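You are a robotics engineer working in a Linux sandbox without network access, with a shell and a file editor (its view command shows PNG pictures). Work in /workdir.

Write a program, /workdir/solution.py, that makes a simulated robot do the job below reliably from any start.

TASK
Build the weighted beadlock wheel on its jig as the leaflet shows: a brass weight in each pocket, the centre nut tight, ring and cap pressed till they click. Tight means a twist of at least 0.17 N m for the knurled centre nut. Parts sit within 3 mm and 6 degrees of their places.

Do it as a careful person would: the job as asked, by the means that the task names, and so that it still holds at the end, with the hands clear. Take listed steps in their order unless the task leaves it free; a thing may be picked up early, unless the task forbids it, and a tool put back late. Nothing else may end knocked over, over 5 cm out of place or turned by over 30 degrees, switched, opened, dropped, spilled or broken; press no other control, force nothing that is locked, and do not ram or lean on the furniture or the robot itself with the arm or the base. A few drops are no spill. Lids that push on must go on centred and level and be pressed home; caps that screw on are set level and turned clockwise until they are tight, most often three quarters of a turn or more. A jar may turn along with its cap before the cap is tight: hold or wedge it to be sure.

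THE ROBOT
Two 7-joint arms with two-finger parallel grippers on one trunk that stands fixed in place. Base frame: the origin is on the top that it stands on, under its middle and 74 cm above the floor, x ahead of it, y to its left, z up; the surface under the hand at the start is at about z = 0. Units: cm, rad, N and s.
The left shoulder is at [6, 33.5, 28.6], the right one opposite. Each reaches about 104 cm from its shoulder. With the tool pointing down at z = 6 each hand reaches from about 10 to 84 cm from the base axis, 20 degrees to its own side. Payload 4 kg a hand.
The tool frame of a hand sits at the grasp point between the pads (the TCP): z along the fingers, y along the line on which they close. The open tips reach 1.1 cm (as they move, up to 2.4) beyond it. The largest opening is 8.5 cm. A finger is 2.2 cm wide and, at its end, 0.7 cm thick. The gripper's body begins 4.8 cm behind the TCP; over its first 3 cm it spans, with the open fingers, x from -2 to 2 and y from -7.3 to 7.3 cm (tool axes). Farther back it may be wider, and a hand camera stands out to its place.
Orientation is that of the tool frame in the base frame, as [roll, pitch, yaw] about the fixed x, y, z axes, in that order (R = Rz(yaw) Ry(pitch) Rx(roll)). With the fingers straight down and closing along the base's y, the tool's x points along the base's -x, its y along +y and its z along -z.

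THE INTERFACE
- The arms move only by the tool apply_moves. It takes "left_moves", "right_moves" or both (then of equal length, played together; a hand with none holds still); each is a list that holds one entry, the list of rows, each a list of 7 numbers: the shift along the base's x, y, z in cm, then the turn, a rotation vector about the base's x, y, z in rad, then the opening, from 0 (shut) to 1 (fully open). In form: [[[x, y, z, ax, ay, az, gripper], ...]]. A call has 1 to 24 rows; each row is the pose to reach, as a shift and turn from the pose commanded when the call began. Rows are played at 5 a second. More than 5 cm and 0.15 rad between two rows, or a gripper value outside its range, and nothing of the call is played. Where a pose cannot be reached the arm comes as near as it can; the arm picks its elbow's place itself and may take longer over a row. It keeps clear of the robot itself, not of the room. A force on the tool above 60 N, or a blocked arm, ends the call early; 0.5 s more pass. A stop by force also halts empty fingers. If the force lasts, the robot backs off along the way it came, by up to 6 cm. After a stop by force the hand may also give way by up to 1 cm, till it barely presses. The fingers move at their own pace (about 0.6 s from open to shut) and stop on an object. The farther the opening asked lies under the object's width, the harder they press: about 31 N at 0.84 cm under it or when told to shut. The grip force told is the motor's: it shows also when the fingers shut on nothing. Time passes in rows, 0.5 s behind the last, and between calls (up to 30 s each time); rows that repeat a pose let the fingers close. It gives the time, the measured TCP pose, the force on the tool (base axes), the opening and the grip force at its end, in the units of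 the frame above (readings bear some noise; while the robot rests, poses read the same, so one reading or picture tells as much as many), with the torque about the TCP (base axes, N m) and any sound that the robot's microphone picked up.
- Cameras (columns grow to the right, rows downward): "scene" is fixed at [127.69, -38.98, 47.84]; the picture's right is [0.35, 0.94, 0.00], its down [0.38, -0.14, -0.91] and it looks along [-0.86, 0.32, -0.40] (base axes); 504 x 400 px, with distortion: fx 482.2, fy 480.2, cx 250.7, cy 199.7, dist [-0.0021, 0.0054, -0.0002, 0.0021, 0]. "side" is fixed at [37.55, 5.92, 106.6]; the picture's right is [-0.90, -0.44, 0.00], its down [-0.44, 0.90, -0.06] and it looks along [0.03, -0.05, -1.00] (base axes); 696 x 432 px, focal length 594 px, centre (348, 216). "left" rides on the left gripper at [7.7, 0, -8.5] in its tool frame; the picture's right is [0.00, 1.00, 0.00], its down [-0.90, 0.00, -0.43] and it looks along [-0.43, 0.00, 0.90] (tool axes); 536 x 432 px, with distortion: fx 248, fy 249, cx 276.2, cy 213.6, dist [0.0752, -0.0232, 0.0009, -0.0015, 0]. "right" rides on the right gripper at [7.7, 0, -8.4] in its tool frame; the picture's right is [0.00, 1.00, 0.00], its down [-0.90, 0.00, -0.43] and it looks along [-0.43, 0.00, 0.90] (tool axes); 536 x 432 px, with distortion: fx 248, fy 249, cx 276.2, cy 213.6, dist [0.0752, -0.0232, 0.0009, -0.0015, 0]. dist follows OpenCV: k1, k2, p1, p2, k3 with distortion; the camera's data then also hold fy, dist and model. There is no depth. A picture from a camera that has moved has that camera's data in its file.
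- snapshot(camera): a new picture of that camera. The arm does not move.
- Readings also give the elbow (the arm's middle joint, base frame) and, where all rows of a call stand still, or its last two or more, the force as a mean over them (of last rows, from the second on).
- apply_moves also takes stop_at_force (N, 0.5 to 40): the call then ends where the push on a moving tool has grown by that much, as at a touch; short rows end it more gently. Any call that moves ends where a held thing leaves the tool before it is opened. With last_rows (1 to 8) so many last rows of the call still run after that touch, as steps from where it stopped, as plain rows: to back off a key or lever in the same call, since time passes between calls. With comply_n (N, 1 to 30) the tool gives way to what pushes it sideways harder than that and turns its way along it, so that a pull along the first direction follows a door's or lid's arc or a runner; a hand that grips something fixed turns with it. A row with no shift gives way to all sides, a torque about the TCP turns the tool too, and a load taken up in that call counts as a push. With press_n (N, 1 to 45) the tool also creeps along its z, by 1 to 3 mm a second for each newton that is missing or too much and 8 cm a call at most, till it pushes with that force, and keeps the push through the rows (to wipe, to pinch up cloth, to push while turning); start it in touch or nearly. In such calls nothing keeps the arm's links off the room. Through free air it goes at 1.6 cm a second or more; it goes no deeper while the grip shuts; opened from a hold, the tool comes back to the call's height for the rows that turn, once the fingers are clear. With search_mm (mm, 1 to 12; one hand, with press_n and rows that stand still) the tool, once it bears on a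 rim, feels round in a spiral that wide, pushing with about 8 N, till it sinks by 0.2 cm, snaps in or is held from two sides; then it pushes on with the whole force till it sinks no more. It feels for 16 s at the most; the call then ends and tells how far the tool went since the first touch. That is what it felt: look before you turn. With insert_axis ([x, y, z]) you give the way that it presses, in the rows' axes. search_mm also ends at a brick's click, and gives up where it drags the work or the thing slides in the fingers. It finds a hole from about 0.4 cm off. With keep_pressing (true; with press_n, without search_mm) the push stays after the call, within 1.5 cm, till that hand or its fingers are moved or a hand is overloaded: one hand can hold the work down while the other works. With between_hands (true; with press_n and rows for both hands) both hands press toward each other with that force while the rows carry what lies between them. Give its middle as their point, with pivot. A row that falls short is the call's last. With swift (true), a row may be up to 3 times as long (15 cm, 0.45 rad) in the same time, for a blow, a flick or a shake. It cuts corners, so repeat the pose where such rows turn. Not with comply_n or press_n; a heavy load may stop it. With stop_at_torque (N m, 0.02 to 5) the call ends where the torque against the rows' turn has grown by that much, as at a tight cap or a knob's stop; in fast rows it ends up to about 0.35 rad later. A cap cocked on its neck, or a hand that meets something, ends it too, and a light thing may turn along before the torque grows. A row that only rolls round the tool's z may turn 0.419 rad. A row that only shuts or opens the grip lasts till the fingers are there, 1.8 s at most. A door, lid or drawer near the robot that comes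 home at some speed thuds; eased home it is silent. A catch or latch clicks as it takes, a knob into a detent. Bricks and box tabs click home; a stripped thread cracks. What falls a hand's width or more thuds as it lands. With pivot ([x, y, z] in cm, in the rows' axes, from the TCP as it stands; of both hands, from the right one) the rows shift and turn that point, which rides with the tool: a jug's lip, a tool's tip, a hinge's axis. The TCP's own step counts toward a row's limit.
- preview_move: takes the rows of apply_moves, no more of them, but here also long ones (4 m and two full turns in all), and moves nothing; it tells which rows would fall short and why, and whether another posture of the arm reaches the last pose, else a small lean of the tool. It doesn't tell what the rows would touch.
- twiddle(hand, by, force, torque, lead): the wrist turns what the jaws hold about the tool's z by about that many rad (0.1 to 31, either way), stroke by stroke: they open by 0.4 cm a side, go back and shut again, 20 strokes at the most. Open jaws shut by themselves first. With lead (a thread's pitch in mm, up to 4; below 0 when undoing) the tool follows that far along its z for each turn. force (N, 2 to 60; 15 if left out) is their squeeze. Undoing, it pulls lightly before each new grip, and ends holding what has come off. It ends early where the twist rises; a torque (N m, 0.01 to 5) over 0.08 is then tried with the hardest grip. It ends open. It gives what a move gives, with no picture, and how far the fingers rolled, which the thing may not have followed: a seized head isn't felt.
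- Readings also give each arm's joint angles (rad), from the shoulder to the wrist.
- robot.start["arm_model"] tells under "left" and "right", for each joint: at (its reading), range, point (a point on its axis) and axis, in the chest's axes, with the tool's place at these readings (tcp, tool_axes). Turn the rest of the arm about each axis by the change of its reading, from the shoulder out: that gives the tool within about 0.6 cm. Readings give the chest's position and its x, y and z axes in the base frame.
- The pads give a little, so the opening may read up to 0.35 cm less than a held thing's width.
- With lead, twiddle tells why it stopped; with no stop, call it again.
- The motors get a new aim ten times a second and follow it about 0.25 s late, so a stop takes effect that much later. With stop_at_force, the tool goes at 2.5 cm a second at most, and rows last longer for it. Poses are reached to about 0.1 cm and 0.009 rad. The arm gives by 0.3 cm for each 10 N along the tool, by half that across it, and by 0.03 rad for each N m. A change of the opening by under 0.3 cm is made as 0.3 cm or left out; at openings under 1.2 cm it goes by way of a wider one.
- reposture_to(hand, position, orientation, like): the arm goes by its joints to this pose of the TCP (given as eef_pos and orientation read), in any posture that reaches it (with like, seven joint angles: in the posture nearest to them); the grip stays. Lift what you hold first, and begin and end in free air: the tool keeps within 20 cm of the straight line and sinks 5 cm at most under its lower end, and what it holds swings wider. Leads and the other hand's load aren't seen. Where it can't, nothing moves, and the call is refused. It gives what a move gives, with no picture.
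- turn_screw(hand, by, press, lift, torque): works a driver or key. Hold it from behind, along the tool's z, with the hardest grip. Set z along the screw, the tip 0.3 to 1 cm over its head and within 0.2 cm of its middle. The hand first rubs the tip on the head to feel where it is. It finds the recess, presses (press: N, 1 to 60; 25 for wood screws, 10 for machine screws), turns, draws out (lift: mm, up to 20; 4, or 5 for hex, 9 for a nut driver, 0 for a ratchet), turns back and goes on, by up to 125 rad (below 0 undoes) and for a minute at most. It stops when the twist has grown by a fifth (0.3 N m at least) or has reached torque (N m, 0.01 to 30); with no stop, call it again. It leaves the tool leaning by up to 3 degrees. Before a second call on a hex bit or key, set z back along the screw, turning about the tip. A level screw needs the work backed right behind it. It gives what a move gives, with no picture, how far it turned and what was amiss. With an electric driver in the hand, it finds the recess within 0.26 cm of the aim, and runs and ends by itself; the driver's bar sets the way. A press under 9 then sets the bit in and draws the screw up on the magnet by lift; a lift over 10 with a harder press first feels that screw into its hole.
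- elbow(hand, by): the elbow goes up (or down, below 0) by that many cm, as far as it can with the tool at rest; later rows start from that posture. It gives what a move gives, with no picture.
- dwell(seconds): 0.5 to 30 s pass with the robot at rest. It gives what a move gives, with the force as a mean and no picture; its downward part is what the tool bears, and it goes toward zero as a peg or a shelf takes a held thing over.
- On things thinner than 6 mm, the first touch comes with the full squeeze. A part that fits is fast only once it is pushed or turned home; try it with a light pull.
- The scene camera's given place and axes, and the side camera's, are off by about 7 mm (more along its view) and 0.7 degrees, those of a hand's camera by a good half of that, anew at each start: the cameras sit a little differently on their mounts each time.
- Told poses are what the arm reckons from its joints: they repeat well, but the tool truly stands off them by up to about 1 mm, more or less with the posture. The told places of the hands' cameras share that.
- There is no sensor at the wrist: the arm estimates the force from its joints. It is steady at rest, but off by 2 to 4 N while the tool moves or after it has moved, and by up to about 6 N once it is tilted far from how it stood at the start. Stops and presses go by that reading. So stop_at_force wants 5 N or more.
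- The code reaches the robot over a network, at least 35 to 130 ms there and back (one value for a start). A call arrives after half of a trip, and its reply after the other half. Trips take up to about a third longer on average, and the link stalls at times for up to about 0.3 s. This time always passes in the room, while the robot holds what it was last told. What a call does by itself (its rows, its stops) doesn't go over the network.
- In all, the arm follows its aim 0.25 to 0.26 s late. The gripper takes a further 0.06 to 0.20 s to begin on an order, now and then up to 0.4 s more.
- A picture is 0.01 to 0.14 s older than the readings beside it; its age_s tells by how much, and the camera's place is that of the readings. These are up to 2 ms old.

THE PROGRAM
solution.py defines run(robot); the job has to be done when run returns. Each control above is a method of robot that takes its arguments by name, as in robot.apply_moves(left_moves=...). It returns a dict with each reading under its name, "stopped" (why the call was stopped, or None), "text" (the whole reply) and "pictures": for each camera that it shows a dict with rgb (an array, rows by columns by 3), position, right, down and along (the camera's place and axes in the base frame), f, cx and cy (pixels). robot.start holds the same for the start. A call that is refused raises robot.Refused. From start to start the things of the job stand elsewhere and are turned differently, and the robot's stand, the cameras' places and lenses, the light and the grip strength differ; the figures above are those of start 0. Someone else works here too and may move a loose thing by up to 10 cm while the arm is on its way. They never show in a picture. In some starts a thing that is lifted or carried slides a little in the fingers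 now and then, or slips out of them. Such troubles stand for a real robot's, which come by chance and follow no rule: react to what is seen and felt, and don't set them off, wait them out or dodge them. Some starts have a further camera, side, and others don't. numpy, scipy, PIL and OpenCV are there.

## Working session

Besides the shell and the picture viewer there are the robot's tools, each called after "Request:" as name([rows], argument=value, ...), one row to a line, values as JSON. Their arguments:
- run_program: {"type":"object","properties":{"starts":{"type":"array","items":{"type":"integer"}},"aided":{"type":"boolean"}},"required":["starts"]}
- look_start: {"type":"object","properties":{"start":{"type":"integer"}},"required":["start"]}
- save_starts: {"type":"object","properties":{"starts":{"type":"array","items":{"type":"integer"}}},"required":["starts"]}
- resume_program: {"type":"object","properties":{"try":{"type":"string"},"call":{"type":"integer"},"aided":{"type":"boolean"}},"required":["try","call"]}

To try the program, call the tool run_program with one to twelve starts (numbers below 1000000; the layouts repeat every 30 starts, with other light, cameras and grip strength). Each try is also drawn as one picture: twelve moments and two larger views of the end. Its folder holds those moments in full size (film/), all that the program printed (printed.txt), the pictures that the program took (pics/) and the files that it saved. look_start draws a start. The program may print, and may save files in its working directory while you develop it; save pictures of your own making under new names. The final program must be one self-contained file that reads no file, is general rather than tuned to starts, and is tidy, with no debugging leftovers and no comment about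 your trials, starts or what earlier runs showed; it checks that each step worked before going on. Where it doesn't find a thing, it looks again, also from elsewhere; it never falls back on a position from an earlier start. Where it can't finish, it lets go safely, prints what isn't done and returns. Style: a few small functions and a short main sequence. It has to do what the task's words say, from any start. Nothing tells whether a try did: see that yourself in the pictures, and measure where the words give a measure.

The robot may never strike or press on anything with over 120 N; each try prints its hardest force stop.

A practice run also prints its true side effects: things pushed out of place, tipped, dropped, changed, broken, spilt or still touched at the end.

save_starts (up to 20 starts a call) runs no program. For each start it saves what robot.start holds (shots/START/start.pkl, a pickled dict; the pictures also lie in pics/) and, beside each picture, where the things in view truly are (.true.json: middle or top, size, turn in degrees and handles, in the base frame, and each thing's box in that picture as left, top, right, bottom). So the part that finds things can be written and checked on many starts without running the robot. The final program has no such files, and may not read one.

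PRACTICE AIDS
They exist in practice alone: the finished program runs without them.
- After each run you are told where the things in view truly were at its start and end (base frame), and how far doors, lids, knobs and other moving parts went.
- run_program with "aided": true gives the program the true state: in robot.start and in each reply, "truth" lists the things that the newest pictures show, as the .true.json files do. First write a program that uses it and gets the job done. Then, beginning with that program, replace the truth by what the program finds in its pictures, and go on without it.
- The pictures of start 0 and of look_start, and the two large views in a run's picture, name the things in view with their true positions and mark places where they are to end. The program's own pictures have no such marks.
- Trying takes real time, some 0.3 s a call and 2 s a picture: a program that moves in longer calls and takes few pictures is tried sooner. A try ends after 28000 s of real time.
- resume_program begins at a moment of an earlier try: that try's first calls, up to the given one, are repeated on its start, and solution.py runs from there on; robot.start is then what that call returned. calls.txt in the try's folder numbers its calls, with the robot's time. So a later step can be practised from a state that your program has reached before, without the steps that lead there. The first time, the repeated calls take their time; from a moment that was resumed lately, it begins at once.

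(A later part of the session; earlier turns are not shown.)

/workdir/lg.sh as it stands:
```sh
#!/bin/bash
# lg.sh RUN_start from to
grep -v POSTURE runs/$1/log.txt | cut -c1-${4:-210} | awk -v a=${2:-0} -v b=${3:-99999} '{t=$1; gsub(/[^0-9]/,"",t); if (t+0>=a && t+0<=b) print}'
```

Request:
run_program(starts=[188,193,194,196,198,199,200,201,203,206,207,208], aided=true)

```text
start 188: the program ran to its end; ended at 279 s after 152 calls; force stops 0; side effects: none; picture: runs/030_start188/film.png
truly, at the start (base frame, cm): hex hub middle [51.6, -23.8, 3.9], turned -70.0 degrees; brass disc middle [10.1, -20.4, 0.4], turned 51.0 degrees; inner rim middle [35.0, 46.1, 0.9], turned -71.0 degrees; trail tyre middle [41.9, 30.5, 1.9], turned -87.0 degrees; retaining plate middle [17.6, 41.0, 0.6], turned 40.0 degrees; spoked outer rim middle [26.2, 2.7, 0.6], turned -153.0 degrees; brass weight middle [24.7, 44.5, 1.1], turned 66.0 degrees; brass weight middle [39.9, 2.4, 1.1], turned -12.0 degrees; brass weight middle [32.7, 27.6, 1.1], turned -114.0 degrees; brass weight middle [34.9, -1.1, 1.1], turned -173.0 degrees; brass weight middle [23.9, 24.3, 1.1], turned -147.0 degrees; brass weight middle [33.0, 20.9, 1.1], turned 91.0 degrees; beadlock ring middle [40.1, -16.4, 2.5], turned -81.0 degrees; knurled centre nut middle [26.4, -12.3, 0.8], turned 160.0 degrees; hub cap middle [47.4, -13.6, 0.6], turned 32.0 degrees; ring rest middle [39.4, -12.3, 1.1], turned -81.0 degrees
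truly, at the end (base frame, cm): hex hub middle [30.5, 10.0, 6.1], turned 35.0 degrees; brass disc middle [10.5, -21.6, 0.4], turned 53.0 degrees; inner rim middle [35.0, 46.1, 0.9], turned -71.0 degrees; trail tyre middle [41.9, 30.5, 1.9], turned -87.0 degrees; retaining plate middle [17.6, 41.0, 0.6], turned 40.0 degrees; spoked outer rim middle [26.2, 2.7, 0.6], turned -153.0 degrees; brass weight middle [24.7, 44.5, 1.1], turned 66.0 degrees; brass weight middle [39.9, 2.4, 1.1], turned -12.0 degrees; brass weight middle [32.7, 27.6, 1.1], turned -114.0 degrees; brass weight middle [34.9, -1.1, 1.1], turned -173.0 degrees; brass weight middle [23.9, 24.3, 1.1], turned -147.0 degrees; brass weight middle [33.0, 20.9, 1.1], turned 91.0 degrees; beadlock ring middle [40.1, -16.4, 2.5], turned -81.0 degrees; knurled centre nut middle [26.4, -12.3, 0.8], turned 160.0 degrees; hub cap middle [47.4, -13.6, 0.6], turned 32.0 degrees; ring rest middle [39.4, -12.3, 1.1], turned -81.0 degrees

start 193: the program ran to its end; ended at 1092 s after 567 calls; force stops 0; side effects: none; picture: runs/030_start193/film.png
truly, at the start (base frame, cm): hex hub middle [37.5, -17.7, 3.9], turned 145.0 degrees; brass disc middle [30.2, -20.4, 0.4], turned -5.0 degrees; inner rim middle [14.4, 17.6, 0.9], turned -100.0 degrees; trail tyre middle [55.2, 19.6, 1.9], turned -113.0 degrees; retaining plate middle [35.0, 22.7, 0.6], turned -1.0 degrees; spoked outer rim middle [13.7, -10.7, 0.6], turned 1.0 degrees; brass weight middle [38.5, -4.2, 1.1], turned -11.0 degrees; brass weight middle [22.5, -6.1, 1.1], turned -121.0 degrees; brass weight middle [23.6, -12.7, 1.1], turned 74.0 degrees; brass weight middle [41.6, -16.2, 1.1], turned -164.0 degrees; brass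 weight middle [42.7, 4.9, 1.1], turned -131.0 degrees; brass weight middle [52.5, 3.2, 1.1], turned 28.0 degrees; beadlock ring middle [43.4, -35.0, 2.5], turned -64.0 degrees; knurled centre nut middle [19.8, -32.8, 0.8], turned 74.0 degrees; hub cap middle [21.6, -48.0, 0.6], turned 100.0 degrees; weight block middle [29.2, 6.0, 0.6], turned -90.0 degrees
truly, at the end (base frame, cm): hex hub middle [30.5, -10.0, 6.1], turned -153.0 degrees; brass disc middle [30.5, -10.1, 3.6], turned 4.0 degrees; inner rim middle [30.5, -10.0, 4.9], turned -143.0 degrees; trail tyre middle [30.5, -10.0, 6.3], turned -164.0 degrees; retaining plate middle [30.5, -10.1, 7.1], turned -47.0 degrees; spoked outer rim middle [30.5, -10.0, 8.4], turned 15.0 degrees; brass weight middle [29.1, -9.5, 5.5], turned 99.0 degrees; brass weight middle [30.3, -8.5, 5.5], turned -81.0 degrees; brass weight middle [31.7, -9.1, 5.5], turned 46.0 degrees; brass weight middle [31.9, -10.7, 5.5], turned 146.0 degrees; brass weight middle [29.3, -11.0, 5.5], turned 113.0 degrees; brass weight middle [30.7, -11.6, 5.5], turned -168.0 degrees; beadlock ring middle [30.5, -10.0, 8.9], turned 30.0 degrees; knurled centre nut middle [30.5, -10.0, 9.7], turned 83.0 degrees; hub cap middle [30.5, -10.0, 10.7], turned 171.0 degrees; ring rest middle [41.5, -31.2, 1.1], turned -64.0 degrees

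start 194: the program ran to its end; ended at 1138 s after 551 calls; force stops 0; side effects: none; picture: runs/030_start194/film.png
truly, at the start (base frame, cm): hex hub middle [41.7, -15.9, 3.9], turned -160.0 degrees; brass disc middle [47.9, -41.9, 0.4], turned -132.0 degrees; inner rim middle [39.2, -8.5, 0.9], turned 170.0 degrees; trail tyre middle [48.5, 22.2, 1.9], turned -76.0 degrees; retaining plate middle [11.5, -3.5, 0.6], turned 108.0 degrees; spoked outer rim middle [24.9, -15.7, 0.6], turned -49.0 degrees; brass weight middle [30.1, -24.6, 1.1], turned 141.0 degrees; brass weight middle [26.8, -2.6, 1.1], turned -148.0 degrees; brass weight middle [16.8, 14.4, 1.1], turned 91.0 degrees; brass weight middle [35.0, -2.9, 1.1], turned -157.0 degrees; brass weight middle [19.5, -22.6, 1.1], turned 2.0 degrees; brass weight middle [25.1, 19.5, 1.1], turned 19.0 degrees; beadlock ring middle [37.5, -32.0, 2.5], turned -95.0 degrees; knurled centre nut middle [21.9, -42.7, 0.8], turned 40.0 degrees; hub cap middle [37.6, -47.4, 0.6], turned -144.0 degrees; leaflet middle [61.4, -10.1, 13.3], turned -89.0 degrees
truly, at the end (base frame, cm): hex hub middle [30.5, -10.0, 6.1], turned -95.0 degrees; brass disc middle [30.5, -10.0, 3.6], turned -85.0 degrees; inner rim middle [30.5, -10.0, 4.9], turned 167.0 degrees; trail tyre middle [30.5, -10.0, 6.3], turned -129.0 degrees; retaining plate middle [30.5, -10.0, 7.1], turned 130.0 degrees; spoked outer rim middle [30.5, -10.0, 8.4], turned -40.0 degrees; brass weight middle [32.0, -10.4, 5.5], turned 113.0 degrees; brass weight middle [29.4, -11.1, 5.5], turned -167.0 degrees; brass weight middle [31.0, -11.5, 5.5], turned -56.0 degrees; brass weight middle [29.0, -9.7, 5.5], turned -38.0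 degrees; brass weight middle [31.5, -8.9, 5.5], turned 126.0 degrees; brass weight middle [30.0, -8.6, 5.5], turned 50.0 degrees; beadlock ring middle [30.5, -10.0, 8.9], turned -129.0 degrees; knurled centre nut middle [30.5, -10.0, 9.7], turned 7.0 degrees; hub cap middle [30.5, -10.0, 10.7], turned -77.0 degrees

start 196: the program ran to its end; ended at 1193 s after 622 calls; force stops 0; side effects: none; picture: runs/030_start196/film.png
truly, at the start (base frame, cm): hex hub middle [4.5, -23.6, 3.9], turned 12.0 degrees; brass disc middle [31.1, -28.2, 0.4], turned -12.0 degrees; inner rim middle [17.0, 5.4, 0.9], turned 110.0 degrees; trail tyre middle [33.3, 35.2, 1.9], turned -74.0 degrees; retaining plate middle [32.3, 20.0, 0.6], turned -179.0 degrees; spoked outer rim middle [18.8, -22.5, 0.6], turned 18.0 degrees; brass weight middle [9.6, 7.1, 1.1], turned 53.0 degrees; brass weight middle [15.0, -1.1, 1.1], turned -95.0 degrees; brass weight middle [38.6, -6.2, 1.1], turned -47.0 degrees; brass weight middle [26.0, 8.5, 1.9], turned -110.0 degrees; brass weight middle [35.4, 4.2, 1.1], turned -153.0 degrees; brass weight middle [15.4, 39.3, 1.1], turned -117.0 degrees; beadlock ring middle [28.8, -12.0, 2.5], turned -112.0 degrees; knurled centre nut middle [17.0, -30.8, 0.8], turned 43.0 degrees; hub cap middle [41.4, 0.4, 0.6], turned -41.0 degrees; leaflet middle [56.2, 4.6, 13.3], turned -86.0 degrees
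truly, at the end (base frame, cm): hex hub middle [25.5, 5.0, 6.1], turned -154.0 degrees; brass disc middle [25.5, 5.0, 3.6], turned 37.0 degrees; inner rim middle [25.5, 5.0, 4.9], turned 134.0 degrees; trail tyre middle [25.4, 5.0, 6.3], turned -138.0 degrees; retaining plate middle [25.5, 5.0, 7.1], turned 148.0 degrees; spoked outer rim middle [25.5, 5.0, 8.4], turned 35.0 degrees; brass weight middle [25.1, 3.4, 5.5], turned 41.0 degrees; brass weight middle [24.4, 6.1, 5.5], turned -17.0 degrees; brass weight middle [27.0, 5.3, 5.5], turned -66.0 degrees; brass weight middle [24.0, 4.6, 5.5], turned 0.0 degrees; brass weight middle [25.9, 6.4, 5.5], turned -144.0 degrees; beadlock ring middle [25.5, 5.0, 8.9], turned -80.0 degrees; knurled centre nut middle [25.5, 5.0, 9.7], turned -1.0 degrees; hub cap middle [25.5, 5.0, 10.7], turned -53.0 degrees

start 198: the program ran to its end; ended at 983 s after 502 calls; force stops 0; side effects: none; picture: runs/030_start198/film.png
truly, at the start (base frame, cm): hex hub middle [18.3, -3.1, 3.9], turned 8.0 degrees; brass disc middle [11.4, 2.2, 0.4], turned -73.0 degrees; inner rim middle [11.6, 16.0, 0.9], turned 64.0 degrees; trail tyre middle [39.6, 24.3, 1.9], turned -122.0 degrees; retaining plate middle [22.6, -10.0, 0.6], turned 60.0 degrees; spoked outer rim middle [14.4, -19.2, 0.6], turned 71.0 degrees; brass weight middle [37.7, -0.3, 1.1], turned 127.0 degrees; brass weight middle [30.8, -21.2, 1.1], turned 98.0 degrees; brass weight middle [36.3, 4.9, 1.1], turned -81.0 degrees; brass weight middle [44.6, 4.3, 1.1], turned -144.0 degrees; brass weight middle [37.4, 9.2, 1.1], turned -140.0 degrees; brass weight middle [40.8, 5.9, 1.1], turned -121.0 degrees; beadlock ring middle [39.9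, -27.7, 2.5], turned -76.0 degrees; knurled centre nut middle [31.4, -44.2, 0.8], turned 10.0 degrees; hub cap middle [41.2, -10.9, 0.6], turned -153.0 degrees; leaflet middle [62.2, -2.1, 13.3], turned -99.0 degrees
truly, at the end (base frame, cm): hex hub middle [30.5, -10.0, 6.1], turned 25.0 degrees; brass disc middle [30.5, -10.0, 3.6], turned -82.0 degrees; inner rim middle [30.5, -10.0, 4.9], turned 16.0 degrees; trail tyre middle [30.5, -10.0, 6.3], turned -174.0 degrees; retaining plate middle [30.5, -10.1, 7.1], turned 66.0 degrees; spoked outer rim middle [30.5, -10.0, 8.4], turned 78.0 degrees; brass weight middle [30.9, -8.5, 5.5], turned 155.0 degrees; brass weight middle [32.0, -9.6, 5.5], turned 95.0 degrees; brass weight middle [29.1, -10.5, 5.5], turned -108.0 degrees; brass weight middle [29.4, -9.0, 5.5], turned -56.0 degrees; brass weight middle [31.6, -11.0, 5.5], turned 126.0 degrees; brass weight middle [30.2, -11.5, 5.5], turned 90.0 degrees; beadlock ring middle [30.5, -10.0, 8.9], turned 26.0 degrees; knurled centre nut middle [30.5, -10.0, 9.7], turned 51.0 degrees; hub cap middle [30.5, -10.0, 10.7], turned -143.0 degrees

start 199: the program ran to its end; ended at 771 s after 461 calls; force stops 0; side effects: none; picture: runs/030_start199/film.png
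truly, at the start (base frame, cm): hex hub middle [19.3, -5.2, 3.9], turned -77.0 degrees; brass disc middle [17.7, 4.2, 0.4], turned -33.0 degrees; inner rim middle [15.5, -15.4, 0.9], turned 7.0 degrees; trail tyre middle [39.0, 26.8, 1.9], turned -90.0 degrees; retaining plate middle [9.2, 10.4, 0.6], turned -65.0 degrees; spoked outer rim middle [32.2, -7.4, 0.6], turned -77.0 degrees; brass weight middle [53.4, 27.4, 1.1], turned -155.0 degrees; brass weight middle [19.6, 33.8, 1.1], turned 77.0 degrees; brass weight middle [40.5, -2.8, 1.1], turned -178.0 degrees; brass weight middle [37.9, 6.5, 1.1], turned 122.0 degrees; brass weight middle [41.7, 14.0, 1.1], turned -56.0 degrees; brass weight middle [14.1, 16.5, 1.1], turned 178.0 degrees; beadlock ring middle [44.3, -17.1, 2.5], turned -86.0 degrees; knurled centre nut middle [39.7, -31.5, 0.8], turned 135.0 degrees; hub cap middle [33.4, -15.4, 0.6], turned -28.0 degrees; leaflet middle [61.6, 1.3, 13.3], turned -95.0 degrees
truly, at the end (base frame, cm): hex hub middle [23.1, 2.7, 2.4], turned -110.0 degrees; brass disc middle [24.4, 2.2, 2.5], turned -115.0 degrees; inner rim middle [22.9, 2.9, 2.5], turned 131.0 degrees; trail tyre middle [12.7, 10.4, 5.4], turned -11.0 degrees; retaining plate middle [6.0, 8.2, 0.6], turned -51.0 degrees; spoked outer rim middle [30.6, -6.9, 1.0], turned -68.0 degrees; brass weight middle [21.1, 2.0, 1.1], turned 137.0 degrees; brass weight middle [22.7, 2.7, 0.8], turned -144.0 degrees; brass weight middle [19.8, 3.8, 0.5], turned 98.0 degrees; brass weight middle [18.4, 5.5, 0.6], turned 54.0 degrees; brass weight middle [21.6, 7.1, 0.6], turned 90.0 degrees; brass weight middle [22.6, 4.3, 1.0], turned -90.0 degrees; beadlock ring middle [36.2, -4.4, 0.7], turned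 -124.0 degrees; knurled centre nut middle [39.7, -31.5, 0.8], turned 135.0 degrees; hub cap middle [33.4, -15.4, 0.6], turned -28.0 degrees

start 200: the program ran to its end; ended at 859 s after 500 calls; force stops 0; side effects: none; picture: runs/030_start200/film.png
truly, at the start (base frame, cm): hex hub middle [43.9, -39.9, 3.9], turned 81.0 degrees; brass disc middle [50.5, -29.7, 0.4], turned -176.0 degrees; inner rim middle [17.7, 39.3, 0.9], turned 152.0 degrees; trail tyre middle [37.8, 32.0, 1.9], turned 85.0 degrees; retaining plate middle [24.2, 26.9, 0.6], turned 20.0 degrees; spoked outer rim middle [12.7, -2.6, 0.6], turned 113.0 degrees; brass weight middle [29.7, -12.1, 1.1], turned 33.0 degrees; brass weight middle [28.7, -1.9, 1.9], turned -7.0 degrees; brass weight middle [41.9, 20.0, 1.1], turned 148.0 degrees; brass weight middle [50.7, 23.3, 1.1], turned -15.0 degrees; brass weight middle [45.6, 5.9, 1.1], turned 12.0 degrees; brass weight middle [33.1, -8.8, 1.1], turned 173.0 degrees; beadlock ring middle [41.2, -9.0, 2.5], turned -100.0 degrees; knurled centre nut middle [24.7, -8.6, 0.8], turned -98.0 degrees; hub cap middle [15.7, -17.5, 0.6], turned 86.0 degrees; ring rest middle [41.9, -4.8, 1.1], turned -100.0 degrees
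truly, at the end (base frame, cm): hex hub middle [30.5, 0.0, 6.1], turned 148.0 degrees; brass disc middle [30.4, 0.0, 3.7], turned -41.0 degrees; inner rim middle [30.5, 0.0, 4.9], turned 56.0 degrees; trail tyre middle [37.8, 32.0, 1.9], turned 85.0 degrees; retaining plate middle [24.2, 26.9, 0.6], turned 20.0 degrees; spoked outer rim middle [12.7, -2.6, 0.6], turned 113.0 degrees; brass weight middle [32.0, 0.0, 5.5], turned -16.0 degrees; brass weight middle [29.8, 1.4, 5.5], turned 60.0 degrees; brass weight middle [28.9, 0.1, 5.5], turned 12.0 degrees; brass weight middle [29.6, -1.2, 5.5], turned 92.0 degrees; brass weight middle [43.2, 4.9, 0.6], turned 84.0 degrees; brass weight middle [31.4, 1.3, 5.5], turned 178.0 degrees; beadlock ring middle [41.2, -9.0, 2.5], turned -100.0 degrees; knurled centre nut middle [24.7, -8.6, 0.8], turned -98.0 degrees; hub cap middle [15.7, -17.5, 0.6], turned 86.0 degrees

start 201: the program ran to its end; ended at 992 s after 501 calls; force stops 0; side effects: none; picture: runs/030_start201/film.png
truly, at the start (base frame, cm): hex hub middle [31.1, -14.9, 3.9], turned 89.0 degrees; brass disc middle [36.9, -7.2, 0.4], turned 38.0 degrees; inner rim middle [37.4, 8.4, 0.9], turned -119.0 degrees; trail tyre middle [37.7, 29.9, 1.9], turned -46.0 degrees; retaining plate middle [13.3, 11.8, 0.6], turned -78.0 degrees; spoked outer rim middle [2.2, -19.2, 0.6], turned 25.0 degrees; brass weight middle [23.6, -1.0, 1.9], turned 120.0 degrees; brass weight middle [30.7, 0.2, 1.1], turned 129.0 degrees; brass weight middle [40.4, 15.2, 1.1], turned 165.0 degrees; brass weight middle [17.7, -19.1, 1.1], turned -55.0 degrees; brass weight middle [6.4, 10.5, 1.1], turned -83.0 degrees; brass weight middle [26.3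, 21.4, 1.1], turned -161.0 degrees; beadlock ring middle [28.7, -29.7, 2.5], turned -64.0 degrees; knurled centre nut middle [16.4, -37.4, 0.8], turned 162.0 degrees; hub cap middle [36.5, -26.2, 0.6], turned -105.0 degrees; leaflet middle [57.8, -4.7, 13.3], turned -98.0 degrees
truly, at the end (base frame, cm): hex hub middle [25.5, -5.0, 6.1], turned 145.0 degrees; brass disc middle [25.5, -5.0, 3.6], turned 44.0 degrees; inner rim middle [25.5, -5.0, 4.9], turned -126.0 degrees; trail tyre middle [25.5, -5.0, 6.3], turned -111.0 degrees; retaining plate middle [25.5, -5.0, 7.1], turned -113.0 degrees; spoked outer rim middle [25.5, -5.0, 8.4], turned 76.0 degrees; brass weight middle [23.9, -4.8, 5.5], turned -150.0 degrees; brass weight middle [24.9, -3.6, 5.5], turned -169.0 degrees; brass weight middle [24.6, -6.2, 5.5], turned 161.0 degrees; brass weight middle [27.0, -5.1, 5.5], turned 6.0 degrees; brass weight middle [26.1, -6.3, 5.5], turned 124.0 degrees; brass weight middle [26.4, -3.7, 5.5], turned 176.0 degrees; beadlock ring middle [25.5, -5.0, 8.9], turned -89.0 degrees; knurled centre nut middle [25.5, -5.0, 9.7], turned -150.0 degrees; hub cap middle [25.5, -5.0, 10.7], turned -63.0 degrees

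start 203: the program ran to its end; ended at 1028 s after 524 calls; force stops 0; side effects: none; picture: runs/030_start203/film.png
truly, at the start (base frame, cm): hex hub middle [25.9, -16.7, 3.9], turned -33.0 degrees; brass disc middle [37.8, -51.0, 0.4], turned -99.0 degrees; inner rim middle [42.1, -13.9, 0.9], turned -61.0 degrees; trail tyre middle [15.0, 18.7, 1.9], turned 134.0 degrees; retaining plate middle [18.3, -4.2, 0.6], turned 158.0 degrees; spoked outer rim middle [19.1, -14.1, 0.6], turned -71.0 degrees; brass weight middle [12.2, -17.5, 1.1], turned 4.0 degrees; brass weight middle [24.3, -21.7, 1.1], turned 73.0 degrees; brass weight middle [42.8, 5.7, 1.1], turned 55.0 degrees; brass weight middle [32.9, -26.7, 1.1], turned 132.0 degrees; brass weight middle [30.2, -12.9, 1.1], turned -38.0 degrees; brass weight middle [44.2, -26.6, 1.1], turned 157.0 degrees; beadlock ring middle [38.5, -42.2, 2.5], turned -75.0 degrees; knurled centre nut middle [24.7, -52.4, 0.8], turned 162.0 degrees; hub cap middle [27.7, -44.8, 0.6], turned 8.0 degrees; leaflet middle [59.8, -19.5, 13.3], turned -97.0 degrees
truly, at the end (base frame, cm): hex hub middle [30.5, -20.0, 6.1], turned -35.0 degrees; inner rim middle [30.5, -20.0, 4.9], turned -78.0 degrees; trail tyre middle [30.5, -20.0, 6.3], turned 104.0 degrees; retaining plate middle [30.5, -20.0, 7.1], turned 113.0 degrees; spoked outer rim middle [30.5, -20.0, 8.4], turned -69.0 degrees; brass weight middle [29.1, -19.5, 5.5], turned 40.0 degrees; brass weight middle [32.0, -20.5, 5.5], turned 76.0 degrees; brass weight middle [30.9, -21.5, 5.5], turned 114.0 degrees; brass weight middle [31.7, -19.0, 5.5], turned 54.0 degrees; brass weight middle [29.4, -21.1, 5.5], turned 166.0 degrees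; beadlock ring middle [30.5, -20.0, 8.9], turned 29.0 degrees; knurled centre nut middle [30.5, -20.0, 9.7], turned -156.0 degrees; hub cap middle [30.5, -20.0, 10.7], turned 64.0 degrees; ring rest middle [37.4, -38.1, 1.1], turned -75.0 degrees

start 206: the program ran to its end; ended at 1400 s after 759 calls; force stops 0; side effects: none; picture: runs/030_start206/film.png
truly, at the start (base frame, cm): hex hub middle [43.8, -31.3, 3.9], turned -41.0 degrees; brass disc middle [40.5, 9.6, 0.4], turned 97.0 degrees; inner rim middle [18.5, 2.5, 0.9], turned -114.0 degrees; trail tyre middle [26.2, 36.1, 1.9], turned -83.0 degrees; retaining plate middle [41.1, 25.8, 0.6], turned -18.0 degrees; spoked outer rim middle [24.3, -22.5, 0.6], turned -117.0 degrees; brass weight middle [14.8, -4.2, 1.1], turned 73.0 degrees; brass weight middle [40.9, -4.3, 1.1], turned -1.0 degrees; brass weight middle [27.0, -11.9, 1.1], turned -151.0 degrees; brass weight middle [20.9, 21.2, 1.1], turned 178.0 degrees; brass weight middle [22.3, -10.9, 1.1], turned 72.0 degrees; brass weight middle [35.0, 30.8, 1.1], turned -106.0 degrees; beadlock ring middle [39.2, -21.1, 2.5], turned -78.0 degrees; knurled centre nut middle [31.2, -9.2, 0.8], turned 18.0 degrees; hub cap middle [45.2, -9.3, 0.6], turned -172.0 degrees; leaflet middle [60.2, -4.5, 13.3], turned -91.0 degrees
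truly, at the end (base frame, cm): hex hub middle [30.5, 0.0, 6.1], turned 29.0 degrees; brass disc middle [30.5, -0.1, 3.6], turned 92.0 degrees; inner rim middle [30.5, 0.0, 4.9], turned -141.0 degrees; trail tyre middle [30.5, 0.0, 6.3], turned -134.0 degrees; retaining plate middle [30.5, 0.0, 7.1], turned -71.0 degrees; spoked outer rim middle [30.4, 0.1, 8.4], turned -100.0 degrees; brass weight middle [30.7, -1.5, 5.5], turned 87.0 degrees; brass weight middle [29.0, 0.6, 5.5], turned -100.0 degrees; brass weight middle [30.2, 1.6, 5.5], turned 178.0 degrees; beadlock ring middle [30.4, 0.1, 8.9], turned 37.0 degrees; knurled centre nut middle [30.5, 0.0, 9.7], turned -59.0 degrees; hub cap middle [30.5, 0.0, 10.7], turned -159.0 degrees

start 207: the program ran to its end; ended at 1220 s after 633 calls; force stops 0; side effects: none; picture: runs/030_start207/film.png
truly, at the start (base frame, cm): hex hub middle [37.3, -4.6, 3.9], turned 157.0 degrees; brass disc middle [29.6, -20.3, 0.4], turned 147.0 degrees; inner rim middle [41.4, 17.3, 0.9], turned 44.0 degrees; trail tyre middle [37.9, 36.3, 1.9], turned -148.0 degrees; retaining plate middle [40.1, 8.3, 0.6], turned 180.0 degrees; spoked outer rim middle [26.1, -7.1, 0.6], turned 105.0 degrees; brass weight middle [21.7, 2.8, 1.1], turned 52.0 degrees; brass weight middle [23.1, 7.3, 1.1], turned 46.0 degrees; brass weight middle [16.4, -15.0, 1.1], turned -139.0 degrees; brass weight middle [5.7, 10.4, 1.1], turned -93.0 degrees; brass weight middle [47.3, 2.3, 1.1], turned -100.0 degrees; brass weight middle [21.4, 33.8, 1.1], turned 48.0 degrees; beadlock ring middle [41.0, -22.6, 2.5], turned -82.0 degrees; knurled centre nut middle [5.9, -21.2, 0.8], turned 131.0 degrees; hub cap middle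 [16.9, -23.5, 0.6], turned 49.0 degrees; leaflet middle [61.5, 12.3, 13.3], turned -92.0 degrees
truly, at the end (base frame, cm): hex hub middle [30.5, 0.0, 6.1], turned -153.0 degrees; brass disc middle [30.5, 0.0, 3.6], turned 167.0 degrees; inner rim middle [30.5, 0.0, 4.9], turned 10.0 degrees; trail tyre middle [30.6, 0.0, 6.3], turned 147.0 degrees; retaining plate middle [30.5, 0.0, 7.1], turned 178.0 degrees; spoked outer rim middle [30.5, 0.0, 8.4], turned 170.0 degrees; beadlock ring middle [30.5, 0.0, 8.9], turned -124.0 degrees; knurled centre nut middle [30.5, 0.0, 9.7], turned -148.0 degrees; hub cap middle [30.5, 0.0, 10.7], turned 37.0 degrees

start 208: the program ran to its end; ended at 2001 s after 1029 calls; force stops 0; side effects: none; picture: runs/030_start208/film.png
truly, at the start (base frame, cm): hex hub middle [35.6, -4.7, 3.9], turned 33.0 degrees; brass disc middle [13.8, -20.9, 0.4], turned -21.0 degrees; inner rim middle [36.6, -13.6, 0.9], turned 146.0 degrees; trail tyre middle [33.0, 30.0, 1.9], turned 88.0 degrees; retaining plate middle [12.9, 8.3, 0.6], turned 157.0 degrees; spoked outer rim middle [25.5, -23.8, 0.6], turned 1.0 degrees; brass weight middle [24.6, 21.7, 1.1], turned -152.0 degrees; brass weight middle [29.7, -11.0, 1.9], turned 107.0 degrees; brass weight middle [32.2, 2.2, 1.1], turned -23.0 degrees; brass weight middle [14.9, 20.6, 1.1], turned 179.0 degrees; brass weight middle [17.0, -0.4, 1.1], turned 4.0 degrees; brass weight middle [31.9, 22.1, 1.1], turned 180.0 degrees; beadlock ring middle [35.0, -35.0, 2.5], turned -93.0 degrees; knurled centre nut middle [20.2, -33.8, 0.8], turned -178.0 degrees; hub cap middle [26.7, -3.8, 0.6], turned 150.0 degrees; leaflet middle [55.2, -8.5, 13.3],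 turned -88.0 degrees
truly, at the end (base frame, cm): hex hub middle [25.5, -10.0, 6.1], turned 85.0 degrees; brass disc middle [25.5, -10.0, 3.6], turned -39.0 degrees; inner rim middle [25.5, -10.0, 4.9], turned 129.0 degrees; trail tyre middle [25.5, -10.0, 6.3], turned 18.0 degrees; retaining plate middle [25.5, -10.0, 7.1], turned 116.0 degrees; spoked outer rim middle [25.5, -10.0, 8.4], turned 133.0 degrees; brass weight middle [26.0, -8.6, 5.5], turned -153.0 degrees; brass weight middle [24.5, -8.8, 5.5], turned -130.0 degrees; brass weight middle [23.9, -10.3, 5.5], turned -72.0 degrees; brass weight middle [24.9, -11.5, 5.5], turned -178.0 degrees; brass weight middle [26.4, -11.2, 5.5], turned 28.0 degrees; brass weight middle [27.0, -9.7, 5.5], turned -93.0 degrees; beadlock ring middle [25.5, -10.0, 8.9], turned 33.0 degrees; knurled centre nut middle [25.5, -10.0, 9.7], turned -121.0 degrees; hub cap middle [25.5, -10.0, 10.7], turned 124.0 degrees; ring rest middle [35.2, -30.8, 1.1], turned -93.0 degrees
```

```bash
cd /workdir; ./lg.sh 030_start188 150 999 260 | tail -32; echo; ./lg.sh 030_start199 480 999 260 | tail -50
```

```text
[253s c126 v43] Trying again, as the left arm found no way to [30. 10. 14.].
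[253s c127 v43]     ~  l  [10.02, -20.3, 10.53] F [-0.8, 0.0, -0.5] ['left hand out of reach, approached as far as the arm can: row 1 (row 1: the arm would meet the other arm; short by 1.4 cm and 0.0 rad)'] [1.431, 0.735, -0.101, 1.466, 0.079, 0.946, 1.239]
[254s c128 v43]     ~  l  [10.02, -20.29, 10.5] F [-0.8, 0.1, -0.5] ['left hand out of reach, approached as far as the arm can: row 1 (row 1: the arm would meet the other arm; short by 1.4 cm and 0.0 rad)'] [1.431, 0.735, -0.101, 1.466, 0.079, 0.946, 1.239]
[255s c129 v43]     ~  l  [10.02, -20.3, 10.51] F [-0.8, 0.1, -0.6] ['left hand out of reach, approached as far as the arm can: row 1 (row 1: the arm would meet the other arm; short by 1.4 cm and 0.0 rad)'] [1.431, 0.735, -0.101, 1.466, 0.079, 0.946, 1.239]
[256s c130 v43]     ~  l  [10.02, -20.3, 10.51] F [-0.8, 0.1, -0.5] ['left hand out of reach, approached as far as the arm can: row 1 (row 1: the arm would meet the other arm; short by 2.8 cm and 0.0 rad)'] [1.431, 0.735, -0.101, 1.466, 0.079, 0.946, 1.239]
[256s c130 v43] Trying again, as the left arm found no way to [20. -6.  7.].
[257s c131 v43]     ~  l  [10.02, -20.3, 10.51] F [-0.8, 0.1, -0.6] ['left hand out of reach, approached as far as the arm can: row 1 (row 1: the arm would meet the other arm; short by 1.4 cm and 0.0 rad)'] [1.431, 0.735, -0.101, 1.466, 0.079, 0.946, 1.239]
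[258s c132 v43]     ~  l  [10.02, -20.3, 10.51] F [-0.8, 0.1, -0.6] ['left hand out of reach, approached as far as the arm can: row 1 (row 1: the arm would meet the other arm; short by 1.4 cm and 0.0 rad)'] [1.431, 0.735, -0.101, 1.466, 0.079, 0.946, 1.239]
[258s c133 v43]     ~  l  [10.02, -20.3, 10.51] F [-0.8, 0.0, -0.6] ['left hand out of reach, approached as far as the arm can: row 1 (row 1: the arm would meet the other arm; short by 1.4 cm and 0.0 rad)'] [1.431, 0.735, -0.101, 1.466, 0.079, 0.946, 1.239]
[259s c134 v43]     ~  l  [10.02, -20.3, 10.51] F [-0.9, 0.1, -0.6] ['left hand out of reach, approached as far as the arm can: row 1 (row 1: the arm would meet the other arm; short by 2.8 cm and 0.0 rad)'] [1.431, 0.735, -0.101, 1.466, 0.079, 0.946, 1.239]
[259s c134 v43] Trying again, as the left arm found no way to [20. -6.  7.].
[260s c135 v43]     ~  l  [10.02, -20.3, 10.51] F [-0.8, 0.0, -0.6] ['left hand out of reach, approached as far as the arm can: row 1 (row 1: the arm would meet the other arm; short by 1.4 cm and 0.0 rad)'] [1.431, 0.735, -0.101, 1.466, 0.079, 0.946, 1.239]
[261s c136 v43]     ~  l  [10.02, -20.3, 10.51] F [-0.9, 0.0, -0.6] ['left hand out of reach, approached as far as the arm can: row 1 (row 1: the arm would meet the other arm; short by 1.4 cm and 0.0 rad)'] [1.431, 0.735, -0.101, 1.466, 0.079, 0.946, 1.239]
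[262s c137 v43]     ~  l  [10.02, -20.3, 10.51] F [-0.8, 0.1, -0.6] ['left hand out of reach, approached as far as the arm can: row 1 (row 1: the arm would meet the other arm; short by 1.4 cm and 0.0 rad)'] [1.431, 0.735, -0.101, 1.466, 0.079, 0.946, 1.239]
[263s c138 v43]     ~  l  [10.02, -20.3, 10.51] F [-0.8, 0.1, -0.6] ['left hand out of reach, approached as far as the arm can: row 1 (row 1: the arm would meet the other arm; short by 2.8 cm and 0.0 rad)'] [1.431, 0.735, -0.101, 1.466, 0.079, 0.946, 1.239]
[263s c138 v43] Trying again, as the left arm found no way to [20. -6.  7.].
[263s c139 v43]     ~  l  [10.02, -20.3, 10.51] F [-0.8, 0.1, -0.6] ['left hand out of reach, approached as far as the arm can: row 1 (row 1: the arm would meet the other arm; short by 1.4 cm and 0.0 rad)'] [1.431, 0.735, -0.101, 1.466, 0.079, 0.946, 1.239]
[264s c140 v43]     ~  l  [10.02, -20.3, 10.51] F [-0.9, 0.0, -0.6] ['left hand out of reach, approached as far as the arm can: row 1 (row 1: the arm would meet the other arm; short by 1.4 cm and 0.0 rad)'] [1.431, 0.735, -0.101, 1.466, 0.079, 0.946, 1.239]
[265s c141 v43]     ~  l  [10.02, -20.3, 10.51] F [-0.8, 0.1, -0.6] ['left hand out of reach, approached as far as the arm can: row 1 (row 1: the arm would meet the other arm; short by 1.4 cm and 0.0 rad)'] [1.431, 0.735, -0.101, 1.466, 0.079, 0.946, 1.239]
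[266s c142 v43]     ~  l  [10.02, -20.3, 10.51] F [-0.8, 0.0, -0.6] ['left hand out of reach, approached as far as the arm can: row 1 (row 1: the arm would meet the other arm; short by 2.8 cm and 0.0 rad)'] [1.431, 0.735, -0.101, 1.466, 0.079, 0.946, 1.239]
[266s c142 v43] Trying again, as the left arm found no way to [20. -6.  7.].
[267s c143 v43]     ~  l  [10.02, -20.3, 10.51] F [-0.9, 0.0, -0.6] ['left hand out of reach, approached as far as the arm can: row 1 (row 1: the arm would meet the other arm; short by 1.4 cm and 0.0 rad)'] [1.431, 0.735, -0.101, 1.466, 0.079, 0.946, 1.239]
[268s c144 v43]     ~  l  [10.02, -20.3, 10.51] F [-0.8, 0.1, -0.6] ['left hand out of reach, approached as far as the arm can: row 1 (row 1: the arm would meet the other arm; short by 1.4 cm and 0.0 rad)'] [1.431, 0.735, -0.101, 1.466, 0.079, 0.946, 1.239]
[268s c145 v43]     ~  l  [10.02, -20.3, 10.51] F [-0.8, 0.1, -0.6] ['left hand out of reach, approached as far as the arm can: row 1 (row 1: the arm would meet the other arm; short by 1.4 cm and 0.0 rad)'] [1.431, 0.735, -0.101, 1.466, 0.079, 0.946, 1.239]
[269s c146 v43]     ~  l  [10.02, -20.3, 10.51] F [-0.9, 0.1, -0.7] ['left hand out of reach, approached as far as the arm can: row 1 (row 1: the arm would meet the other arm; short by 2.8 cm and 0.0 rad)'] [1.431, 0.735, -0.101, 1.466, 0.079, 0.946, 1.239]
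[269s c146 v43] Stopped, as the left arm found no way to [20. -6.  7.]. Not done: disc, inner rim, weight, plate, tyre, outer rim, ring, nut, cap.
[270s c147 v43]     ~  l  [10.02, -20.3, 10.51] F [-0.8, 0.1, -0.6] ['left hand out of reach, approached as far as the arm can: row 1 (row 1: the arm would meet the other arm; short by 1.4 cm and 0.0 rad)'] [1.431, 0.735, -0.101, 1.466, 0.079, 0.946, 1.239]
[271s c148 v43]     ~  l  [10.02, -20.3, 10.51] F [-0.9, 0.1, -0.6] ['left hand out of reach, approached as far as the arm can: row 1 (row 1: the arm would meet the other arm; short by 1.4 cm and 0.0 rad)'] [1.431, 0.735, -0.101, 1.466, 0.079, 0.946, 1.239]
[272s c149 v43]     ~  l  [10.02, -20.3, 10.51] F [-0.8, 0.0, -0.7] ['left hand out of reach, approached as far as the arm can: row 1 (row 1: the arm would meet the other arm; short by 1.4 cm and 0.0 rad)'] [1.431, 0.735, -0.101, 1.466, 0.079, 0.946, 1.239]
[273s c150 v43]     ~  l  [10.02, -20.3, 10.51] F [-0.8, 0.1, -0.7] ['left hand out of reach, approached as far as the arm can: row 1 (row 1: the arm would meet the other arm; short by 2.8 cm and 0.0 rad)'] [1.431, 0.735, -0.101, 1.466, 0.079, 0.946, 1.239]
[278s c151 v43]     ~  l  [10.09, -20.49, 3.09] F [-0.4, 0.0, 2.0] ['row 21: the held thing left the tool'] 
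[279s c152 v43] wall 325 cpu 15 MB 346

[502s c297 v82]   picked right rel-0.1 tilt0 off0 gap1.1 o1.07 load weight[0.07 0.   3.89] ax[ 0.  0. -1.] q0.00
[504s c299 v83]   sight 0.00 q0.29 err[-0.01 -0.08 -0.14] T1 o1.07
[511s c304 v83]   lower [-0.02 -0.06 -0.1 ]
[514s c308 v84]   pockets phase -28.5 filled [1 1 1 1 1 0] true [32.0]
[514s c308 v84] == weight
[532s c314 v86]   inspect weight[53.5  27.25] -> weight[53.46 27.33  0.  ] q0.49 err[ 0.06 -0.07  0.  ]
[541s c323 v88]   sight 0.03 q0.30 err[ 0.03 -0.15  0.  ] o1.07
[542s c324 v88]   picked left rel1.6 tilt0 off0 gap1.1 o1.07 load weight[0.02 0.   3.85] ax[ 0. -0. -1.] q0.00
[549s c327 v89]   sight 0.18 q0.39 err[0.05 0.18 0.04] o1.07
[555s c332 v89]     ~  l  [30.63, -1.73, 9.64] F [0.2, -1.1, 2.7] ['row 5: F'] 
[557s c334 v89]     ~  l  [30.69, -1.66, 9.59] F [-1.8, -0.1, 4.1] ['row 4: F'] 
[560s c336 v89]     ~  l  [30.84, -1.72, 9.61] F [-2.4, -0.6, 3.4] ['row 4: F'] 
[562s c338 v89]     ~  l  [30.48, -1.55, 9.65] F [-0.1, 0.1, 2.0] ['row 4: F'] 
[564s c340 v89]     ~  l  [30.74, -1.76, 9.58] F [0.6, 0.5, 3.0] ['row 5: F'] 
[566s c342 v89]   lower [-0.04  0.06 -0.07]
[571s c346 v90]   pockets phase -31.0 filled [1 1 1 1 1 1] true [31.0]
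[571s c346 v90] == plate
[589s c352 v92]   inspect plate[ 9.31 10.36] -> plate[ 9.29 10.38  0.  ] q0.66 err[ 0.09 -0.02 -0.05]
[596s c359 v94]   sight -0.06 q0.28 err[ 0.01 -0.01 -0.05] o1.6
[598s c360 v94]   picked right rel0.0 tilt0 off0 gap1.1 o1.6 load plate[0.   0.   2.86] ax[ 0.  0. -1.] q0.00
[600s c362 v95]   sight -0.03 q0.22 err[ 0.03 -0.04  0.02] o1.6
[610s c367 v95]     ~  r  [30.56, -0.09, 9.47] F [-1.8, 0.5, 1.7] ['row 21: F'] 
[610s c367 v95]   lower [-0.05 -0.02  0.01]
[612s c369 v95] == tyre
[626s c374 v97]   inspect tyre[39.25 26.5 ] -> tyre[39.03 26.75  0.  ] q0.49 err[ 0.03 -0.05 -0.03]
[634s c381 v99]   sight 0.00 q0.41 err[ 0.04 -0.02 -0.04] o3.13
[636s c382 v99]   picked left rel0.0 tilt0 off0 gap1.1 o3.13 load tyre[-0.01  3.77  5.08] ax[ 0. -0. -1.] q0.00
[639s c384 v100]   sight -0.03 q0.43 err[ 0.   -0.04 -0.06] o3.13
[650s c390 v100]     ~  l  [33.61, 2.18, 10.64] F [-0.5, -1.0, -0.7] ['row 4: F'] 
[652s c392 v100]     ~  l  [33.63, 2.13, 10.73] F [0.0, -0.2, 1.2] ['row 4: F'] 
[654s c394 v100]     ~  l  [33.7, 2.14, 10.7] F [-1.9, -1.3, 0.9] ['row 5: F'] 
[657s c396 v100]   lower [-0.14  0.07  0.02]
[660s c398 v100] == outer rim
[667s c402 v102]   inspect outer rim[32.27 -7.41] -> outer rim[32.23 -7.44  0.  ] q0.56 err[ 0.03 -0.04  0.01]
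[678s c411 v104]   sight -0.09 q0.30 err[ 0.    0.01 -0.09] T1 o5.67
[680s c412 v104]   picked left rel-0.4 tilt0 off0 gap1.1 o5.67 load outer rim[0.01 0.   2.39] ax[-0.  0. -1.] q0.00
[681s c414 v105]   sight -0.12 q0.49 err[ 0.07 -0.03 -0.05] T2 o5.67
[686s c417 v105]   lower [-0.04 -0.01 -0.04]
[689s c419 v105] == ring
[703s c424 v107]   inspect ring[ 44.5  -17.25] -> ring[ 44.4  -17.13   2.2 ] q0.60 err[ 0.1  -0.03 -0.05]
[710s c431 v109]   sight -0.03 q0.44 err[ 0.09 -0.04 -0.05] T1 o5.67
[712s c432 v109]   picked right rel1.2 tilt0 off0 gap1.1 o5.67 load ring[0.01 0.   2.09] ax[-0. -0. -1.] q0.00
[715s c434 v110]   sight -0.03 q0.54 err[ 0.1  -0.07  0.03] T1 o5.67
[721s c439 v110]   lower [-0.    0.07 -0.07]
[730s c445 v110]     ~  r {'press_n': 22} [30.21, 0.38, 8.17] F [-8.7, 1.2, 19.4] [] 
[741s c450 v110]     ~  r {'press_n': 28} [30.61, -0.09, 5.27] F [-0.2, 0.5, 0.2] [] 
[753s c454 v110]     ~  r {'press_n': 35} [30.64, -0.1, 4.93] F [0.5, 0.4, -0.6] [] 
[763s c458 v110]     ~  r {'press_n': 42} [30.61, -0.12, 4.9] F [-1.0, 0.1, 0.1] [] 
[765s c459 v110] Stopped, as the ring did not click. Not done: ring, nut, cap.
[771s c461 v110] wall 1011 cpu 26 MB 346
```

```bash
cd /workdir && ./lg.sh 030_start200 440 999 260 | grep -v "~" | tail -42; grep -h "Trying again" runs/030_*/log.txt | sed 's/.*Trying again, as//' | sort | uniq -c | sort -rn; tail -qn1 runs/030_*/log.txt
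```

```text
[625s c364 v105] Trying again, as the weight slipped out of the fingers.
[700s c400 v121] stock tyre[38. 32.]0.88 ring[41. -9.]0.85 cap[ 16. -17.]0.91 plate[24. 27.]0.91 outer rim[12. -2.]0.88 nut[25. -8.]0.83 weight[42. 20.]0.81 weight[51. 23.]0.80 weight[43.  5.]0.67
[700s c400 v121] == weight
[714s c405 v123]   inspect weight[50.75 23.25] -> weight[50.73 23.3   0.  ] q0.52 err[ 0.03 -0.    0.  ]
[727s c413 v125]   sight -0.03 q0.33 err[ 0.03 -0.02 -0.  ] T1 o1.08
[728s c414 v125]   picked left rel1.8 tilt0.2 off0 gap1.1 o1.08 load weight[0.59 0.   3.78] ax[-0.2  -0.   -0.98] q0.00
[742s c420 v125]   put down weight[42. 14.  0.] q0.00
[749s c424 v127]   inspect weight[41.75 20.  ] -> weight[41.92 19.98  0.  ] q0.52 err[ 0.02 -0.02  0.  ]
[759s c433 v129]   sight -0.09 q0.40 err[ 0.01 -0.02 -0.  ] T1 o1.08
[760s c434 v129]   picked left rel-0.3 tilt0 off0 gap1.1 o1.08 load weight[0.03 0.   3.8 ] ax[ 0.  0. -1.] q0.00
[766s c436 v130]   sight -0.09 q0.41 err[ 0.03 -0.02  0.02] T1 o1.08
[772s c441 v130]   lower [ 0.   -0.07 -0.12]
[776s c445 v131]   pockets phase -4.5 filled [1 1 1 1 0 0] true [56.0]
[776s c445 v131] == weight
[784s c449 v133]   inspect weight[42.02 14.04] -> weight[42.   14.11  0.  ] q0.52 err[0.   0.11 0.  ]
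[793s c458 v135]   sight -0.06 q0.32 err[-0.07  0.03 -0.1 ] o1.08
[794s c459 v135]   picked left rel0.0 tilt0 off0 gap1.1 o1.08 load weight[-0.    0.    3.77] ax[ 0.01 -0.   -1.  ] q0.00
[798s c461 v136]   sight -0.09 q0.46 err[0.06 0.03 0.  ] T1 o1.08
[805s c466 v136]   lower [-0.06 -0.01 -0.09]
[809s c470 v137]   pockets phase -4.5 filled [1 1 1 1 1 0] true [56.0]
[809s c470 v137] == weight
[815s c474 v139]   inspect weight[42.75  5.  ] -> weight[42.17  5.13  0.52] ax[ 0.99 -0.11  0.  ] q0.32 err[ 0.06  0.11 -0.08] T90
[815s c474 v139] Trying again, as the weight cannot be gripped where it is.
[815s c474 v139] == weight
[821s c478 v141]   inspect weight[42.17  5.13] -> weight[42.28  5.22  0.52] ax[ 0.98 -0.19  0.  ] q0.27 err[ 0.16  0.11 -0.08] T90
[821s c478 v141] Trying again, as the weight cannot be gripped where it is.
[821s c478 v141] == weight
[828s c482 v143]   inspect weight[42.28  5.22] -> weight[42.23  5.21  0.52] ax[ 0.95 -0.31  0.  ] q0.23 err[ 0.08 -0.03 -0.08] T90
[828s c482 v143] Trying again, as the weight cannot be gripped where it is.
[828s c482 v143] == weight
[834s c486 v145]   inspect weight[42.23  5.21] -> weight[42.22  5.22  0.52] ax[ 0.98 -0.18  0.  ] q0.32 err[ 0.1   0.12 -0.08] T90
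[834s c486 v145] Trying again, as the weight cannot be gripped where it is.
[834s c486 v145] == weight
[840s c490 v147]   inspect weight[42.22  5.22] -> weight[42.21  5.17  0.52] ax[ 0.96 -0.28  0.  ] q0.26 err[ 0.07 -0.04 -0.08] T90
[840s c490 v147] Trying again, as the weight cannot be gripped where it is.
[840s c490 v147] == weight
[846s c494 v149]   inspect weight[42.21  5.17] -> weight[42.18  5.24  0.52] ax[ 0.98 -0.19  0.  ] q0.36 err[ 0.06  0.13 -0.08] T90
[846s c494 v149] Trying again, as the weight cannot be gripped where it is.
[846s c494 v149] == weight
[852s c498 v151]   inspect weight[42.18  5.24] -> weight[42.16  5.1   0.52] ax[ 0.99 -0.12  0.  ] q0.38 err[ 0.05  0.06 -0.08] T90
[852s c498 v151] Stopped, as the weight cannot be gripped where it is. Not done: weight, plate, tyre, outer rim, ring, nut, cap.
[859s c500 v151] wall 1042 cpu 45 MB 373
      6  the weight cannot be gripped where it is.
      4  the left arm found no way to [20. -6.  7.].
      3  the weight slipped out of the fingers.
      2  the tyre slipped out of the fingers.
      1  the weight has slid in the fingers.
      1  the tyre did not go down to its seat.
      1  the plate has slid in the fingers.
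      1  the outer rim slipped out of the fingers.
      1  the nut slipped out of the fingers.
      1  the left arm found no way to [30. 10. 14.].
      1  the left arm found no way to [ 10. -20.   6.].
      1  the fingers missed the nut.
      1  the fingers missed the disc.
      1  the disc could not be brought into a good grip.
[279s c152 v43] wall 325 cpu 15 MB 346
[1092s c567 v130] wall 1716 cpu 32 MB 355
[1138s c551 v140] wall 1713 cpu 41 MB 374
[1193s c622 v146] wall 1827 cpu 39 MB 349
[983s c502 v120] wall 1593 cpu 28 MB 344
[771s c461 v110] wall 1011 cpu 26 MB 346
[859s c500 v151] wall 1042 cpu 45 MB 373
[992s c501 v122] wall 1523 cpu 29 MB 335
[1028s c524 v120] wall 1670 cpu 30 MB 341
[1400s c759 v187] wall 2246 cpu 54 MB 388
[1220s c633 v152] wall 1842 cpu 38 MB 374
[2001s c1029 v288] wall 2496 cpu 95 MB 421
```

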